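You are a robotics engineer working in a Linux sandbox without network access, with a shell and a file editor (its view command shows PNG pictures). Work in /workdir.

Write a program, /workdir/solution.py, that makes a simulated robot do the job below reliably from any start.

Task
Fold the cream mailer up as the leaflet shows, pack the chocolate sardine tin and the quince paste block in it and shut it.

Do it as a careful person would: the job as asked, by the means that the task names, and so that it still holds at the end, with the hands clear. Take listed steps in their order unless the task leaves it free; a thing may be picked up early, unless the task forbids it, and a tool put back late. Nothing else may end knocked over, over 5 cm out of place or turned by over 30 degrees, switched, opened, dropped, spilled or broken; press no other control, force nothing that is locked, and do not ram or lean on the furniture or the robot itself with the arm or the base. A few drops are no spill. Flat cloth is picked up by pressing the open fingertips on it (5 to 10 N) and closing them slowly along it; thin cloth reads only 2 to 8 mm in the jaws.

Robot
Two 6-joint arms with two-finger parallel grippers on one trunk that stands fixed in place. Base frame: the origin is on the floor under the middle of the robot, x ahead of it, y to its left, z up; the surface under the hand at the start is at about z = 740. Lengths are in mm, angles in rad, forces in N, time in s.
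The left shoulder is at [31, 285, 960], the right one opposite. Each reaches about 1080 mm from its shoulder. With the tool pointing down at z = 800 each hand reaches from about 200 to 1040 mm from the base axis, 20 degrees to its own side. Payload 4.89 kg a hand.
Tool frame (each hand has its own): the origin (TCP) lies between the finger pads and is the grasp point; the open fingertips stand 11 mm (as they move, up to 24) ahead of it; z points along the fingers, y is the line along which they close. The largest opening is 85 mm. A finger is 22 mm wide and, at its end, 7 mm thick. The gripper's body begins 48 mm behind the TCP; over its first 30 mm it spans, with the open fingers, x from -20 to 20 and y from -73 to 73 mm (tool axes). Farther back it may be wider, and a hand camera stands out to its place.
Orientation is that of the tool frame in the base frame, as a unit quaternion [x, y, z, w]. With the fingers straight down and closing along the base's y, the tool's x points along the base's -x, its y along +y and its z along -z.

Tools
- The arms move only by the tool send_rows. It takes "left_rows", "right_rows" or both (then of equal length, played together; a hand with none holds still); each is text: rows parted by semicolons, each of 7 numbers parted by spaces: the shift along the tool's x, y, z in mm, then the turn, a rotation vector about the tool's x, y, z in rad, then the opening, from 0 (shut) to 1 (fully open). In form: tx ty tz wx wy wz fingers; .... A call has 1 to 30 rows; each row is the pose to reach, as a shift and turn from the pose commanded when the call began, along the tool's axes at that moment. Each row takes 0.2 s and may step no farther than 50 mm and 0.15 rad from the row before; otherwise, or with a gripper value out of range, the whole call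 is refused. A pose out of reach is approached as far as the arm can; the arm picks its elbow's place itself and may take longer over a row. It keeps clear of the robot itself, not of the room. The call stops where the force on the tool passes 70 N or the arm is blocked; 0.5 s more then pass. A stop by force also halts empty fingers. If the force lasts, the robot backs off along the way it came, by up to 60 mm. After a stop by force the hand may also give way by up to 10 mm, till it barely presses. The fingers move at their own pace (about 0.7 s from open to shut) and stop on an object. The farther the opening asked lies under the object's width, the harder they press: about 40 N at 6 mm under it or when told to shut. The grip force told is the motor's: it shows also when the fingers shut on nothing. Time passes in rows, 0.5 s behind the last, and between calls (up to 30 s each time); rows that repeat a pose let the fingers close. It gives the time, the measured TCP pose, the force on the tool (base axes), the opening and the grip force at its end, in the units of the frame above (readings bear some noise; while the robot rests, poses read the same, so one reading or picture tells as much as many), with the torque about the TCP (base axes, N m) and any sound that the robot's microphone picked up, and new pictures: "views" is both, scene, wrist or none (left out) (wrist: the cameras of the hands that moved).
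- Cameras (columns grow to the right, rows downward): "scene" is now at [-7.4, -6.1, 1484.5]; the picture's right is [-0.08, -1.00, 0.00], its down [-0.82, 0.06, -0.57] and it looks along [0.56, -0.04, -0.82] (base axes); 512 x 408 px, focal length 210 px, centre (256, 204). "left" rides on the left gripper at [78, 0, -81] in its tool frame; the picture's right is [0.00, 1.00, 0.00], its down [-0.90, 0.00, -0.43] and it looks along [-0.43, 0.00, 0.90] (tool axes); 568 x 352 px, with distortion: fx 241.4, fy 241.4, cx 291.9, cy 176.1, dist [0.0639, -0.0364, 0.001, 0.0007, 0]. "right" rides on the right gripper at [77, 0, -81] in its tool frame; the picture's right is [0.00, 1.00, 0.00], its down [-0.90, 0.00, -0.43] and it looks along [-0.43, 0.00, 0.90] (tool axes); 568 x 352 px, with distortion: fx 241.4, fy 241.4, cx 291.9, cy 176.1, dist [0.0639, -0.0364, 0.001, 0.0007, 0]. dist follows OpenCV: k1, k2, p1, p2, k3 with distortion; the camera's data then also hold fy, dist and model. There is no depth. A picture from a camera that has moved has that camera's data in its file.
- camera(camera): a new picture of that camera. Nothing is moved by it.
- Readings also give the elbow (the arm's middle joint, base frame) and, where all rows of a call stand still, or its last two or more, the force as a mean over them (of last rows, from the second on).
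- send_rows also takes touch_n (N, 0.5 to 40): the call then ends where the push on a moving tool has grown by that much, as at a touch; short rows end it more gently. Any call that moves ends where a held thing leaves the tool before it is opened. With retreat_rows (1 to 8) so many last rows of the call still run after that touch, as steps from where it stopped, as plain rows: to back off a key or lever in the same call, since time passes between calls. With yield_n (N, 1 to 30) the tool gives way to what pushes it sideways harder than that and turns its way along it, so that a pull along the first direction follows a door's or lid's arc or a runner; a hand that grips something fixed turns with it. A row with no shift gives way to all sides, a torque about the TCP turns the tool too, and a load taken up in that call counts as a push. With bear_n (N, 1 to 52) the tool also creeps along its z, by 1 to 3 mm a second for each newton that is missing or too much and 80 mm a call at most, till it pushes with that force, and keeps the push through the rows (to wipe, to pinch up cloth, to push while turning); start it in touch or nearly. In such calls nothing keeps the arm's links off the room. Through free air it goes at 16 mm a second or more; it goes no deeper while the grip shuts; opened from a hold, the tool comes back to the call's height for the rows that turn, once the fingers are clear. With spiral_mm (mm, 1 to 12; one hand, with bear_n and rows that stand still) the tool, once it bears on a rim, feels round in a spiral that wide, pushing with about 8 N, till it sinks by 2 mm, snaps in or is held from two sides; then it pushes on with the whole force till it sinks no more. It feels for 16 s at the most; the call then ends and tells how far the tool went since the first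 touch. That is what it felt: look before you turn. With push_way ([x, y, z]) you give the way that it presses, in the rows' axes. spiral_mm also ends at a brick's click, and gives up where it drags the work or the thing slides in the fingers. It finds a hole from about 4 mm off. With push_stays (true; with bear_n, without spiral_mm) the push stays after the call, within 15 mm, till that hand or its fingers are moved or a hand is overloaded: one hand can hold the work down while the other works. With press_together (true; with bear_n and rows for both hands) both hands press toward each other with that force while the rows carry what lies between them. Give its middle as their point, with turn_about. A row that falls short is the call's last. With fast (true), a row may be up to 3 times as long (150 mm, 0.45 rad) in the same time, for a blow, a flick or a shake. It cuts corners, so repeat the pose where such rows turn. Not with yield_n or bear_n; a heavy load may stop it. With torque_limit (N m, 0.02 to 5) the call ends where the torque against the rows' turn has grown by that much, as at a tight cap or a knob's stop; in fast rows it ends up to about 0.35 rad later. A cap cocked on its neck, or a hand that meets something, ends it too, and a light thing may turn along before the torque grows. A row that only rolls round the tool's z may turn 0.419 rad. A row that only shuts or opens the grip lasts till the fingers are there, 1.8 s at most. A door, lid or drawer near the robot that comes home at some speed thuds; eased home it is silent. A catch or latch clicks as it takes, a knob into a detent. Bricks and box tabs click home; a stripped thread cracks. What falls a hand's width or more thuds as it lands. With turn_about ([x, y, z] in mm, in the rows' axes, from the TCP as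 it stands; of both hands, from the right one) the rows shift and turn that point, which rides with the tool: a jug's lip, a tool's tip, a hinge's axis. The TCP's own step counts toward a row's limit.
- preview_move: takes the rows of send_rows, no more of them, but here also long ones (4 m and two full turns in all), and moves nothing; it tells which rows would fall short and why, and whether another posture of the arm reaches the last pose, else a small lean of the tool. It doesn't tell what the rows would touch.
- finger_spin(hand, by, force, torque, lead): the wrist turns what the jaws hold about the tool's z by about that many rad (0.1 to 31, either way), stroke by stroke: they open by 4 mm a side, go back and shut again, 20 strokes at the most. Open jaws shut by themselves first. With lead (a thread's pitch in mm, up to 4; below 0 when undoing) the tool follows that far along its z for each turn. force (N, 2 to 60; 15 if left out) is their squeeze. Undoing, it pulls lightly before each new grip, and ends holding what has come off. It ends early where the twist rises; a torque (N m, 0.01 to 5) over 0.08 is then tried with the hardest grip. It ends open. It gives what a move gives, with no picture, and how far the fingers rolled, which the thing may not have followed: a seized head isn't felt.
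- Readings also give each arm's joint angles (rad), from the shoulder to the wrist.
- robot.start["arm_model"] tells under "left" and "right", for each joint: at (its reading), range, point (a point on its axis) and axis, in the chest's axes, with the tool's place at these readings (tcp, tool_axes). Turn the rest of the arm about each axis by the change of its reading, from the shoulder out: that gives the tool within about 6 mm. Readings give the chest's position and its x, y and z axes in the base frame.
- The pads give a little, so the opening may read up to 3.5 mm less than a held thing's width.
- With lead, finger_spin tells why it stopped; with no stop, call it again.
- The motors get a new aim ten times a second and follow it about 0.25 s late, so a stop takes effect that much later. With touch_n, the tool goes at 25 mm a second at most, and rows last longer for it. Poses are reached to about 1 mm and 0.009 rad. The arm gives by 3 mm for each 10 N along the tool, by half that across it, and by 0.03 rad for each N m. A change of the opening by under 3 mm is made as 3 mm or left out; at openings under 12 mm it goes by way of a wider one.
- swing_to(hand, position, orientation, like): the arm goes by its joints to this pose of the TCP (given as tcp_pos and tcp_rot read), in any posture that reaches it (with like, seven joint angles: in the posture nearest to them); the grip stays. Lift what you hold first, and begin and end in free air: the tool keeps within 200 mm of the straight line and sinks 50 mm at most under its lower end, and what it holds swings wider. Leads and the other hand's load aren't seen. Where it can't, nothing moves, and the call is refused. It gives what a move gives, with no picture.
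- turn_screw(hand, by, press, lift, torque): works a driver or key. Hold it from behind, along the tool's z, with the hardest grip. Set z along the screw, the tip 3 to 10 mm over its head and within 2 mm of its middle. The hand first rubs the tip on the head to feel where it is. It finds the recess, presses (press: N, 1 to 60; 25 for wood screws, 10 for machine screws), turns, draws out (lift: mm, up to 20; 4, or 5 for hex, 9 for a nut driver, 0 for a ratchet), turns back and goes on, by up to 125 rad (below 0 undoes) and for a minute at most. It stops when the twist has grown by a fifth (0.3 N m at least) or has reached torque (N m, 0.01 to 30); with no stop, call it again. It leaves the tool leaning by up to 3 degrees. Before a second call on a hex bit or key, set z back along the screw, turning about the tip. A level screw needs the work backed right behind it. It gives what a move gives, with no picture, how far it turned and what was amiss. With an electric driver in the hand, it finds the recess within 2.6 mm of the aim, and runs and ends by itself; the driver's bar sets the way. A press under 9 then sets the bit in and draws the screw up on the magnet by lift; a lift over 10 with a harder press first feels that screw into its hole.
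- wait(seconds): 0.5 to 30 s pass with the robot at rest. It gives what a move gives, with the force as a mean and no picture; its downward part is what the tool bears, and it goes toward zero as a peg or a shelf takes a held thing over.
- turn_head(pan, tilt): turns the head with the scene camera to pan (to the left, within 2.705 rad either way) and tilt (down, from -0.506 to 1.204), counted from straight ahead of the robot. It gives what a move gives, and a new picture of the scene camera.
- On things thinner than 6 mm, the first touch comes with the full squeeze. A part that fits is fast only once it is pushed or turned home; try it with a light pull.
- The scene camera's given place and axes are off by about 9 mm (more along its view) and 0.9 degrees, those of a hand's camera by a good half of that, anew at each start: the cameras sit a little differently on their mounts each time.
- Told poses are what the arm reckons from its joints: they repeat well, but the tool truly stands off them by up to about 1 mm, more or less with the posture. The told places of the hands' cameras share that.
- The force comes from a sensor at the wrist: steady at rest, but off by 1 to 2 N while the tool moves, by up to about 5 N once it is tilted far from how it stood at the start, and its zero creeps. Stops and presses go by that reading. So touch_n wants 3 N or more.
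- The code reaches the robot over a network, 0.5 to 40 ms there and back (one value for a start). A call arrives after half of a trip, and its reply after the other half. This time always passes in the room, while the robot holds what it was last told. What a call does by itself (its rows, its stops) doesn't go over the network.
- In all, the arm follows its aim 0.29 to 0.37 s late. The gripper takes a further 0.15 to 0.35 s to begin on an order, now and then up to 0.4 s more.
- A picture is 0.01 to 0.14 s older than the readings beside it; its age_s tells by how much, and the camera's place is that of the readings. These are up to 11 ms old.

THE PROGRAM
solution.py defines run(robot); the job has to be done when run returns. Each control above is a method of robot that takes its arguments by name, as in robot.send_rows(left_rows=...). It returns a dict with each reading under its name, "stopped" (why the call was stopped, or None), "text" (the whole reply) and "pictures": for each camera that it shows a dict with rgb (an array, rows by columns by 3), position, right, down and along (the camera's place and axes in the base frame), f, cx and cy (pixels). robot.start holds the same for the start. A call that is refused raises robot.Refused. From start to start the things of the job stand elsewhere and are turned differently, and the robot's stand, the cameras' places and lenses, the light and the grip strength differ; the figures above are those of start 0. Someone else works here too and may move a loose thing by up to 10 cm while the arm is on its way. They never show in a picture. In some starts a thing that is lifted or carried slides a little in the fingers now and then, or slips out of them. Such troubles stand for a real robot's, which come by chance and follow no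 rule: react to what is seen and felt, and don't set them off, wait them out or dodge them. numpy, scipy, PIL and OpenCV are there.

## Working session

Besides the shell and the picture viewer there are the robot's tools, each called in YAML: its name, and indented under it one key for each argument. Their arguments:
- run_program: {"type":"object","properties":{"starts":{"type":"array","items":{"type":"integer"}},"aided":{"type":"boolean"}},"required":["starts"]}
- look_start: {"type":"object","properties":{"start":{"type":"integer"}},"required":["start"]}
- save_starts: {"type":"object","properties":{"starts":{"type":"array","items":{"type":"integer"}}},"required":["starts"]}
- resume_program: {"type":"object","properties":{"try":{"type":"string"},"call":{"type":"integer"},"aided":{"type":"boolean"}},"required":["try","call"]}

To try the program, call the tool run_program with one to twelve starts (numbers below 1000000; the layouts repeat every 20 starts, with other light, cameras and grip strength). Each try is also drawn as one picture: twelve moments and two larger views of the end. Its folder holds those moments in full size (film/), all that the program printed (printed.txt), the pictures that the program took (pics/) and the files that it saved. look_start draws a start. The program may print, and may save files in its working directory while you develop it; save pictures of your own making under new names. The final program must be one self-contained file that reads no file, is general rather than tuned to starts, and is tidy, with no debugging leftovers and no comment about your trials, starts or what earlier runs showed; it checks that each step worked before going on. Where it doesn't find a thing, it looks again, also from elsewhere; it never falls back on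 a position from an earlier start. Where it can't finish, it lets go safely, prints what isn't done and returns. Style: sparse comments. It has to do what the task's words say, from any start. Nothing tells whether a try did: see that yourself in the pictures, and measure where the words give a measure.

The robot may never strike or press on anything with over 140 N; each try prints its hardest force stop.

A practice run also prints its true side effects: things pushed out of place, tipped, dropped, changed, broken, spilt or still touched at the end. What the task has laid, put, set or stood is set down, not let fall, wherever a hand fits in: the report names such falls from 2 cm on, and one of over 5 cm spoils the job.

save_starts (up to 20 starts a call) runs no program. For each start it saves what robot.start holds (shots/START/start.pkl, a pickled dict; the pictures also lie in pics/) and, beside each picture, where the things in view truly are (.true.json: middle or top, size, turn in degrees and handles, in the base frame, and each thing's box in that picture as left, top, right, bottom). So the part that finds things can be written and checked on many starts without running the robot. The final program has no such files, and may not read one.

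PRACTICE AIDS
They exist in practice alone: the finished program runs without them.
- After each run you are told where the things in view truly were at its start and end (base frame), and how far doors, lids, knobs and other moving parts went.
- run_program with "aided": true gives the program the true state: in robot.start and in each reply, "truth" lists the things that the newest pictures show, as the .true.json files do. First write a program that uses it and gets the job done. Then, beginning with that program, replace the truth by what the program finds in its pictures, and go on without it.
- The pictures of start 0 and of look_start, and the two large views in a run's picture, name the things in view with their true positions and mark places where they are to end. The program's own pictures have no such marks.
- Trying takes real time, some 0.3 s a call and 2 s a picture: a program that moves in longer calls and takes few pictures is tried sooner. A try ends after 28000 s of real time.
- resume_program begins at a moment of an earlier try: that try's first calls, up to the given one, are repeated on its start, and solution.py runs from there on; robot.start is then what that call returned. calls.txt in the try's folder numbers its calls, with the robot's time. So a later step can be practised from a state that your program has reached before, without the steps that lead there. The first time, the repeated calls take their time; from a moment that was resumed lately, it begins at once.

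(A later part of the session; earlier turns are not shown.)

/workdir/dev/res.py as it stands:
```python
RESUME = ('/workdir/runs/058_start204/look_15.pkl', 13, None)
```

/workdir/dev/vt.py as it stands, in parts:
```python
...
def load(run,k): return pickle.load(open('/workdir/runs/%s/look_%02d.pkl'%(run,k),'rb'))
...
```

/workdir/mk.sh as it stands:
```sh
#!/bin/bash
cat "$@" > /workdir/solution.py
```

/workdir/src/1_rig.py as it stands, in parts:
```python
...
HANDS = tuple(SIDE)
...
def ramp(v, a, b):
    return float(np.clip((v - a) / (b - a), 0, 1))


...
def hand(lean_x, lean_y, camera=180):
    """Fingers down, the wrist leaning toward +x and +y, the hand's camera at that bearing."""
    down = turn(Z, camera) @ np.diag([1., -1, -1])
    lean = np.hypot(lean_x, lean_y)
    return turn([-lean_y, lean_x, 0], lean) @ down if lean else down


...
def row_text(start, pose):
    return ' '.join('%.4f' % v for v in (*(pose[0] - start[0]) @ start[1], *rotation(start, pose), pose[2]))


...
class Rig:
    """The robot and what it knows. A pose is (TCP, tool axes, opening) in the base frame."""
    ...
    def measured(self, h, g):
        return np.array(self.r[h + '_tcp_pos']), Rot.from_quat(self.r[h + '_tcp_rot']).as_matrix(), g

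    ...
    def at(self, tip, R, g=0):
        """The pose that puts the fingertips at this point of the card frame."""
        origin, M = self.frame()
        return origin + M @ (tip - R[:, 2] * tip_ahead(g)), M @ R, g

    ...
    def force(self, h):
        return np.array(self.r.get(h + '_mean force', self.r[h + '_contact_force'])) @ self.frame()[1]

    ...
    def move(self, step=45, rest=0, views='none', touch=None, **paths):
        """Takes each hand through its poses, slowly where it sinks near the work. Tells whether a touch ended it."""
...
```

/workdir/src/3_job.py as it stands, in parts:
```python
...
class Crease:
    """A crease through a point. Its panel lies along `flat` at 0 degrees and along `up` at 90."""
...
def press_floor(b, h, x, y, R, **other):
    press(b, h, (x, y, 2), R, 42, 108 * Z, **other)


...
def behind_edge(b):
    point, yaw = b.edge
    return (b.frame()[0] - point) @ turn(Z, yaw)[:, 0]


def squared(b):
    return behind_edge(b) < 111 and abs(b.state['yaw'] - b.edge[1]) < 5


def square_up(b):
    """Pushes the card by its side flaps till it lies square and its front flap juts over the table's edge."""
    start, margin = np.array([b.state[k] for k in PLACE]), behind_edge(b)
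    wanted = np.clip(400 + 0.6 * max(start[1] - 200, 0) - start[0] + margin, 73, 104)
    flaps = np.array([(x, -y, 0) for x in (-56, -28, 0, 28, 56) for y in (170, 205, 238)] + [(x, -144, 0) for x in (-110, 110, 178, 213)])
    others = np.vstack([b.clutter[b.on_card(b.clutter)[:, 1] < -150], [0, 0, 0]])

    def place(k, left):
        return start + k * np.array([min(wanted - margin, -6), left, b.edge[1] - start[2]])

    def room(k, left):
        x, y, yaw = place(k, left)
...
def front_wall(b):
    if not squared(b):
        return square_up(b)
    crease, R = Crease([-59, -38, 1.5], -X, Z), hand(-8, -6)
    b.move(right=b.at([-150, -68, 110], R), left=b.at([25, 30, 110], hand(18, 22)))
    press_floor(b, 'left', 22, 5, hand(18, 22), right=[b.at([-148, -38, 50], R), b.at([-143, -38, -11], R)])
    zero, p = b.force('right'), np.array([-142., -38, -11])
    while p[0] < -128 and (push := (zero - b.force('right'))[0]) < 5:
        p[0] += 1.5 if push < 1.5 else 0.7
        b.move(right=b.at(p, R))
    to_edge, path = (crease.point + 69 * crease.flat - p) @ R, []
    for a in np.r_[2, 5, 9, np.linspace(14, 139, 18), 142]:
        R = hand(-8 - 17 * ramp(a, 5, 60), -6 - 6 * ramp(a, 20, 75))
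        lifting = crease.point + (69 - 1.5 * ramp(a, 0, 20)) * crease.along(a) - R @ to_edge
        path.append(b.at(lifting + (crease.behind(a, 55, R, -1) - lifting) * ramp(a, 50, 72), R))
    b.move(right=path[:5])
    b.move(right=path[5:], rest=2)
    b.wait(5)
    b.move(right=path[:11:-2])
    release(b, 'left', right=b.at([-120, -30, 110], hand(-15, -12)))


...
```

```bash
cd /workdir && grep -h "out of reach" runs/061_start218/notes.txt | head -1; ls runs/061_start218; for r in runs/06*_start* runs/058*; do echo -n "$r: "; grep -E "front_wall:(75[5-9]|76[0-5]|74[0-9]|75[0-9]) " $r/notes.txt | grep -v " L\[" | tail -4 | sed -E 's/.*R\[([^]]*)\] w0 F(\[[^]]*\]) M(\[[^]]*\])(.*)/\2\3\4/' | cut -c1-50| tr '\n' ';'; echo; done
```

```text
#14 41s press:626 L[22.5 4.8 24.0] w0 F[0 -2 1] R[-143.0 -37.7 0.4] w0 F[1 0 1] M[0.0 0.1 -0.0] t0  | right hand out of reach, approached as far as the arm can: row 14 (row 14: the arm would m
calls.txt
film
film.png
look_01.pkl
look_02.pkl
look_03.pkl
look_04.pkl
look_05.pkl
look_06.pkl
look_07.pkl
notes.txt
pics
printed.txt
solution.py
runs/060_start208: [-0 -1 0][-0.0 -0.0 -0.2] t0 front=83;[-7 -2 5][-0.0 -0.0 -0.2] t0 front=140 lfe=-11 rfe;#105 221s front_wall:759  M[0.2 -0.0 -0.4] t0 fron;[-0 -1 2][0.2 -0.0 -0.4] t0 front=88;
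runs/060_start209: [-8 -1 -0][2.6 -0.7 1.0] t0 front=20;[-5 0 5][2.6 -0.7 1.0] t0 front=138 lfe=-6 rfe=-6;#32 81s front_wall:759  M[3.2 -0.7 1.0] t0 front=1;[0 1 3][3.2 -0.7 1.0] t0 front=87;
runs/060_start210: [-11 -0 0][-0.3 0.2 0.2] t0 front=21;[-8 -1 4][-0.3 0.2 0.2] t0 front=140 lfe=-10 rfe=-;#24 59s front_wall:759  M[-0.1 0.2 -0.0] t0 front=;[-0 -1 1][-0.1 0.2 -0.0] t0 front=88;
runs/060_start211: [-10 -0 -1][0.8 -0.3 -0.2] t0 front=20;[-6 0 4][1.0 -0.3 -0.0] t0 front=139 lfe=-8 rfe=-8;#26 65s front_wall:759  M[1.0 -0.3 -0.0] t0 front=;[-0 -0 -0][1.0 -0.3 -0.0] t0 front=88;
runs/060_start214: [-12 -1 0][0.3 0.2 -0.1] t0 front=20;[-5 -0 4][0.5 0.2 0.0] t0 front=139 lfe=-8 rfe=-8;#24 60s front_wall:759  M[0.5 0.2 0.0] t0 front=13;[-0 -1 0][0.5 0.2 0.0] t0 front=87;
runs/060_start216: [-9 -2 -0][1.6 0.0 0.3] t0 front=20;[-6 -1 4][2.0 0.0 0.3] t0 front=139 lfe=-7 rfe=-7;#25 62s front_wall:759  M[2.2 0.0 0.3] t0 front=13;[0 -1 1][2.2 0.0 0.3] t0 front=86;
runs/061_start208: [-3 1 0][0.3 -0.4 -0.1] t0 ;[-4 2 0][0.3 -0.4 -0.1] t0 ;[-7 -1 1][0.3 -0.4 -0.1] t0 ;[-10 -1 0][0.5 -0.2 0.0] t0 front=21;
runs/061_start217: [-5 -1 2][0.5 -0.2 -0.0] t0 ;[-5 -1 2][0.5 -0.2 -0.0] t0 ;[-8 -1 1][0.5 -0.2 -0.0] t0 ;[-10 -2 -1][1.7 -0.4 0.2] t0 front=20;
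runs/061_start218: 
runs/061_start219: [-6 0 -0][0.6 0.3 -0.1] t0 ;[-6 0 -0][0.6 0.3 -0.1] t0 ;[-9 1 -0][0.6 0.3 -0.1] t0 ;[-11 -3 -2][1.8 0.9 0.2] t0 front=20;
runs/061_start221: [-1 -0 -1][1.5 -0.1 0.3] t0 ;[-4 1 -1][1.5 -0.1 0.3] t0 ;[-7 0 -1][1.5 -0.1 0.3] t0 ;[-9 -2 -2][1.9 -0.3 0.4] t0 front=21;
runs/061_start223: [-1 0 1][-0.1 -0.3 0.2] t0 ;[-4 2 1][-0.1 -0.3 0.2] t0 ;[-5 -1 1][-0.1 -0.3 0.2] t0 ;[-2 2 -2][-0.1 -0.3 0.2] t0 front=26;
runs/061_start224: [0 0 -1][1.0 1.0 -0.2] t0 ;[-3 0 -0][1.0 1.0 -0.2] t0 ;[-5 1 -0][1.0 1.0 -0.2] t0 ;[-7 0 -2][1.6 0.8 0.4] t0 front=20;
runs/061_start227: [-5 0 0][0.5 1.6 -0.1] t0 ;[-5 0 0][0.5 1.6 -0.1] t0 ;[-8 -0 0][0.5 1.6 -0.1] t0 ;[-10 -1 -0][1.7 1.6 0.1] t0 front=21;
runs/058_start200: [-9 -0 -1][0.5 0.2 0.5] t0 front=21;[-6 0 4][1.1 0.2 0.5] t0 front=139 lfe=-9 rfe=-9;#25 61s front_wall:751  M[1.1 0.2 0.5] t0 front=14;[1 0 0][1.1 0.2 0.5] t0 front=87;
runs/058_start201: [-9 -0 -0][1.9 0.6 0.4] t0 front=20;[-5 2 3][2.1 0.6 0.2] t0 front=138 lfe=-6 rfe=-6;#25 59s front_wall:751  M[2.3 0.6 0.4] t0 front=13;[-1 1 0][2.3 0.6 0.4] t0 front=85;
runs/058_start202: [-8 -1 -2][1.2 0.3 0.3] t0 front=20;[-5 1 2][1.4 0.3 0.5] t0 front=139 lfe=-8 rfe=-8;#26 62s front_wall:751  M[1.4 0.1 0.5] t0 front=13;[3 1 -0][1.4 0.1 0.5] t0 front=86;
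runs/058_start203: [-9 -1 -1][0.9 0.7 -0.2] t0 front=20;[-6 1 3][0.9 0.7 -0.2] t0 front=139 lfe=-8 rfe=-8;#23 58s front_wall:751  M[1.1 0.7 -0.0] t0 front=1;[1 1 -0][1.1 0.7 -0.0] t0 front=87;
runs/058_start204: [-11 -1 -0][0.9 0.1 0.0] t0 front=20;[-6 -1 3][0.9 0.1 0.0] t0 front=138 lfe=-7 rfe=-7;#23 58s front_wall:751  M[1.5 0.1 0.3] t0 front=13;[-0 -0 0][1.5 0.1 0.3] t0 front=86;
runs/058_start205: [-10 -0 -1][1.4 -0.5 0.2] t0 front=21;[-6 1 4][2.0 -0.5 0.2] t0 front=139 lfe=-8 rfe=-8;#25 58s front_wall:751  M[2.2 -0.5 0.3] t0 front=1;[-0 -1 -0][2.2 -0.5 0.3] t0 front=86;
```

```bash
cd /workdir; python3 - <<'E'
import pickle
d=pickle.load(open('/workdir/runs/061_start218/look_02.pkl','rb'))
print(d['r']['text'][:1500])
E
```

```text
time: 33.1
left_tcp_pos: [327.8, 264.9, 1050.9]
left_tcp_rot: [0.709, 0.702, -0.05, 0.048]
left_contact_force: [-0.1, -0.6, -0.4]
left_mean force: [-0.16, -0.77, -0.18]
left_wrist_torque: [0.11, -0.03, 0.03]
left_opening: 85.3
left_grip_force: 0.1
left_joint angles: [-0.047, -0.567, 0.0, 2.208, 1.63, 1.431, -1.63]
left_elbow: [-168.1, 401.9, 1318.1]
right_tcp_pos: [326.0, -18.0, 1051.0]
right_tcp_rot: [-0.701, 0.709, 0.048, 0.05]
right_contact_force: [0.3, -0.2, 0.4]
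right_mean force: [0.64, 0.02, 0.34]
right_wrist_torque: [0.04, 0.04, -0.01]
right_opening: 85.3
right_grip_force: 0.1
right_joint angles: [0.648, -0.105, 0.0, 1.937, 1.918, 1.463, -0.908]
right_elbow: [20.0, -441.0, 1382.9]
left joints allow a turn about the tool's z of: [1.396, -4.538]
right joints allow a turn about the tool's z of: [3.84, -2.094]
chest position: [-0.1, -0.1, 960.1]
chest axes: [[1.0, 0.0, 0.0001], [0.0, 1.0, 0.0001], [-0.0001, -0.0001, 1.0]]
head pan, tilt: [0.002, 1.054]
```

```bash
cd /workdir && cat > /tmp/t.py <<'E'

import pickle
def run(robot):
    b = Rig(robot)
    d = pickle.load(open('/workdir/runs/061_start218/look_02.pkl', 'rb'))
    b.state = d['rig']['state']
    b.aim = {h: b.measured(h, 0) for h in HANDS}
    def ok(dx, y, lx, ly, cam, verbose=False):
        pose = b.at([-143 + dx, y, -11], hand(lx, ly, cam))
        t = robot.preview_move(right_rows=row_text(b.aim['right'], pose))['text']
        if verbose: print(t[:900])
        return 'short' not in t and 'out of reach' not in t, t
    print(ok(0, -38, -8, -6, 180, True)[0])
    print(ok(40, -38, -8, -6, 180, True)[0])
    for y, lx, ly, cam in [(-38, -8, -6, 180), (-38, -4, -6, 180), (-38, 0, -6, 180), (-38, -8, 0, 180), (-38, -8, -12, 180), (-38, -8, -6, 150), (-38, -8, -6, 210), (0, -8, -6, 180), (-70, -8, -6, 180), (40, -8, -6, 180)]:
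        lo, hi = -64, 64
        while hi - lo > 2:
            mid = (lo + hi) / 2
            t = ok(mid, y, lx, ly, cam)[1]
            if 'would' in t.split('\n')[0] and 'meet' in t: lo = mid
            else: hi = mid
        print(y, lx, ly, cam, 'needs dx', hi)
E
./mk.sh src/*.py /tmp/t.py
```

```text
(no output)
```

resume_program:
  try: "061_start218"
  call: 13
  aided: true

```text
start 218: the program ran to its end; ended at 39 s after 62 calls; force stops 0; side effects: none; picture: runs/062_start218/film.png
truly, at the start (base frame, mm): cream mailer middle [386.0, 123.0, 741.0], turned -115.0 degrees; chocolate sardine tin middle [487.0, -319.0, 758.0], turned -155.0 degrees; cream mailer inside top [389.0, 121.0, 743.0], turned -115.0 degrees; quince paste block middle [441.0, -237.0, 758.0], turned -148.0 degrees; cream mailer left lid wing middle [600.0, 142.0, 741.0], turned to 0.0 degrees (shut 90.0, open 0.0); leaflet middle [811.0, 121.0, 873.0], turned -88.0 degrees; cream mailer left back ear middle [519.0, 189.0, 741.0], turned to 0.0 degrees (shut 90.0, open 0.0); cream mailer lid middle [554.0, 44.0, 741.0], turned to -0.0 degrees (shut 90.0, open 0.0); cream mailer back wall middle [470.0, 83.0, 741.0], turned to -0.0 degrees (shut 90.0, open 0.0); cream mailer tuck flap middle [633.0, 7.0, 741.0], turned to -0.0 degrees (shut 90.0, open 0.0); cream mailer left outer wall middle [440.0, 239.0, 741.0], turned to -0.0 degrees (shut 90.0, open 0.0); cream mailer left wall top middle [456.0, 273.0, 741.0], turned to 0.0 degrees (shut 90.0, open 0.0); cream mailer left inner wall middle [472.0, 307.0, 741.0], turned to 0.0 degrees (shut 90.0, open 0.0); cream mailer right lid wing middle [508.0, -53.0, 741.0], turned to 0.0 degrees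 (shut 90.0, open 0.0); order board middle [464.0, -278.0, 744.0], turned -151.0 degrees; cream mailer right back ear middle [420.0, -21.0, 741.0], turned to 0.0 degrees (shut 90.0, open 0.0)
truly, at the end (base frame, mm): cream mailer middle [333.0, 125.0, 742.0], turned -92.0 degrees; chocolate sardine tin middle [487.0, -319.0, 758.0], turned -155.0 degrees; cream mailer inside top [337.0, 125.0, 743.0], turned -92.0 degrees; quince paste block middle [441.0, -237.0, 758.0], turned -148.0 degrees; cream mailer back wall middle [427.0, 122.0, 742.0], turned to -0.0 degrees (shut 90.0, open 0.0); cream mailer right front ear middle [238.0, 12.0, 742.0], turned to 0.0 degrees (shut 90.0, open 0.0); cream mailer left outer wall middle [337.0, 253.0, 742.0], turned to -0.0 degrees (shut 90.0, open 0.0); cream mailer front wall middle [240.0, 128.0, 741.0], turned to -0.0 degrees (shut 90.0, open 0.0); cream mailer left back ear middle [429.0, 238.0, 742.0], turned to 0.0 degrees (shut 90.0, open 0.0); cream mailer left wall top middle [339.0, 291.0, 742.0], turned to 0.0 degrees (shut 90.0, open 0.0); cream mailer left front ear middle [245.0, 244.0, 742.0], turned to 0.0 degrees (shut 90.0, open 0.0); cream mailer lid middle [519.0, 119.0, 741.0], turned to 0.0 degrees (shut 90.0, open 0.0); cream mailer right outer wall middle [329.0, -3.0, 742.0], turned to 0.0 degrees (shut 90.0, open 0.0); cream mailer right back ear middle [422.0, 6.0, 742.0], turned to -0.0 degrees (shut 90.0, open 0.0); cream mailer left inner wall middle [340.0, 328.0, 742.0], turned to 0.0 degrees (shut 90.0, open 0.0); cream mailer left lid wing middle [522.0, 227.0, 742.0], turned to 0.0 degrees (shut 90.0, open 0.0)
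truly, parts that move: cream mailer left lid wing turns from 90 (shut) to 0 (open) degrees: 0 at the start, 0 to 0 on the way, 0 at the end; cream mailer left back ear turns from 90 (shut) to 0 (open) degrees: 0 at the start, 0 to 0 on the way, 0 at the end; cream mailer lid turns from 90 (shut) to 0 (open) degrees: -0 at the start, -0 to -0 on the way, 0 at the end; cream mailer back wall turns from 90 (shut) to 0 (open) degrees: -0 at the start, -0 to -0 on the way, -0 at the end; cream mailer tuck flap turns from 90 (shut) to 0 (open) degrees: -0 at the start, -0 to -0 on the way, -0 at the end; cream mailer left outer wall turns from 90 (shut) to 0 (open) degrees: -0 at the start, -0 to -0 on the way, -0 at the end; cream mailer left wall top turns from 90 (shut) to 0 (open) degrees: 0 at the start, 0 to 0 on the way, 0 at the end; cream mailer left inner wall turns from 90 (shut) to 0 (open) degrees: 0 at the start, 0 to 0 on the way, 0 at the end
right hand would fall short: row 1 (row 1: the arm would meet the robot's body; short by 13.0 mm and 0.0 rad; no clear posture reaches the last pose from here; it does with the tool turned by [-0.175, 0.192, 0.0] rad about the base axes)
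False
every row is in reach
True
-38 -8 -6 180 needs dx 4.0
-38 -4 -6 180 needs dx 0.0
-38 0 -6 180 needs dx -6.0
-38 -8 0 180 needs dx 4.0
-38 -8 -12 180 needs dx 4.0
-38 -8 -6 150 needs dx 26.0
-38 -8 -6 210 needs dx 18.0
0 -8 -6 180 needs dx 2.0
-70 -8 -6 180 needs dx 6.0
40 -8 -6 180 needs dx 2.0
```

```bash
cd /workdir && python3 - <<'E'
s=open('src/3_job.py').read()
old=s[s.index("    crease, R = Crease([-59, -38, 1.5], -X, Z), hand(-8, -6)"):s.index("    to_edge, path = (crease.point + 69")]
new='''
    def leaning(x):
        # Close to the robot's body the wrist has less room to lean.
        return hand(-8 * ramp(b.state['x'] + x, 186, 196), -6)

    crease, p, R = Crease([-59, -38, 1.5], -X, Z), np.array([-142., -38, -11]), leaning(-142)
    b.move(right=b.at([-148, -68, 110], R), left=b.at([25, 30, 110], hand(18, 22)))
    press_floor(b, 'left', 22, 5, hand(18, 22), right=[b.at([-146, -38, 50], R), b.at(p, R)])
    zero = b.force('right')
    while p[0] < -128 and (push := (zero - b.force('right'))[0]) < 4.3 + b.attempt:
        p[0] += 1.3 if push < 1.5 else 0.5
        R = leaning(p[0])
        b.move(right=b.at(p, R))
'''
s=s.replace(old,new)
s=s.replace("behind_edge(b) < 111","behind_edge(b) < 116").replace("+ margin, 73, 104)","+ margin, 73, 108)")
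open('src/3_job.py','w').write(s)
E
grep -n -A32 "^def front_wall" src/3_job.py | head -24; echo "UNTIL = 2" > dev/res.py; ./mk.sh src/*.py dev/res.py dev/hook.py
```

```text
218:def front_wall(b):
219-    if not squared(b):
220-        return square_up(b)
221-
222-    def leaning(x):
223-        # Close to the robot's body the wrist has less room to lean.
224-        return hand(-8 * ramp(b.state['x'] + x, 186, 196), -6)
225-
226-    crease, p, R = Crease([-59, -38, 1.5], -X, Z), np.array([-142., -38, -11]), leaning(-142)
227-    b.move(right=b.at([-148, -68, 110], R), left=b.at([25, 30, 110], hand(18, 22)))
228-    press_floor(b, 'left', 22, 5, hand(18, 22), right=[b.at([-146, -38, 50], R), b.at(p, R)])
229-    zero = b.force('right')
230-    while p[0] < -128 and (push := (zero - b.force('right'))[0]) < 4.3 + b.attempt:
231-        p[0] += 1.3 if push < 1.5 else 0.5
232-        R = leaning(p[0])
233-        b.move(right=b.at(p, R))
234-    to_edge, path = (crease.point + 69 * crease.flat - p) @ R, []
235-    for a in np.r_[2, 5, 9, np.linspace(14, 139, 18), 142]:
236-        R = hand(-8 - 17 * ramp(a, 5, 60), -6 - 6 * ramp(a, 20, 75))
237-        lifting = crease.point + (69 - 1.5 * ramp(a, 0, 20)) * crease.along(a) - R @ to_edge
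238-        path.append(b.at(lifting + (crease.behind(a, 55, R, -1) - lifting) * ramp(a, 50, 72), R))
239-    b.move(right=path[:5])
240-    b.move(right=path[5:], rest=2)
241-    b.wait(5)
```

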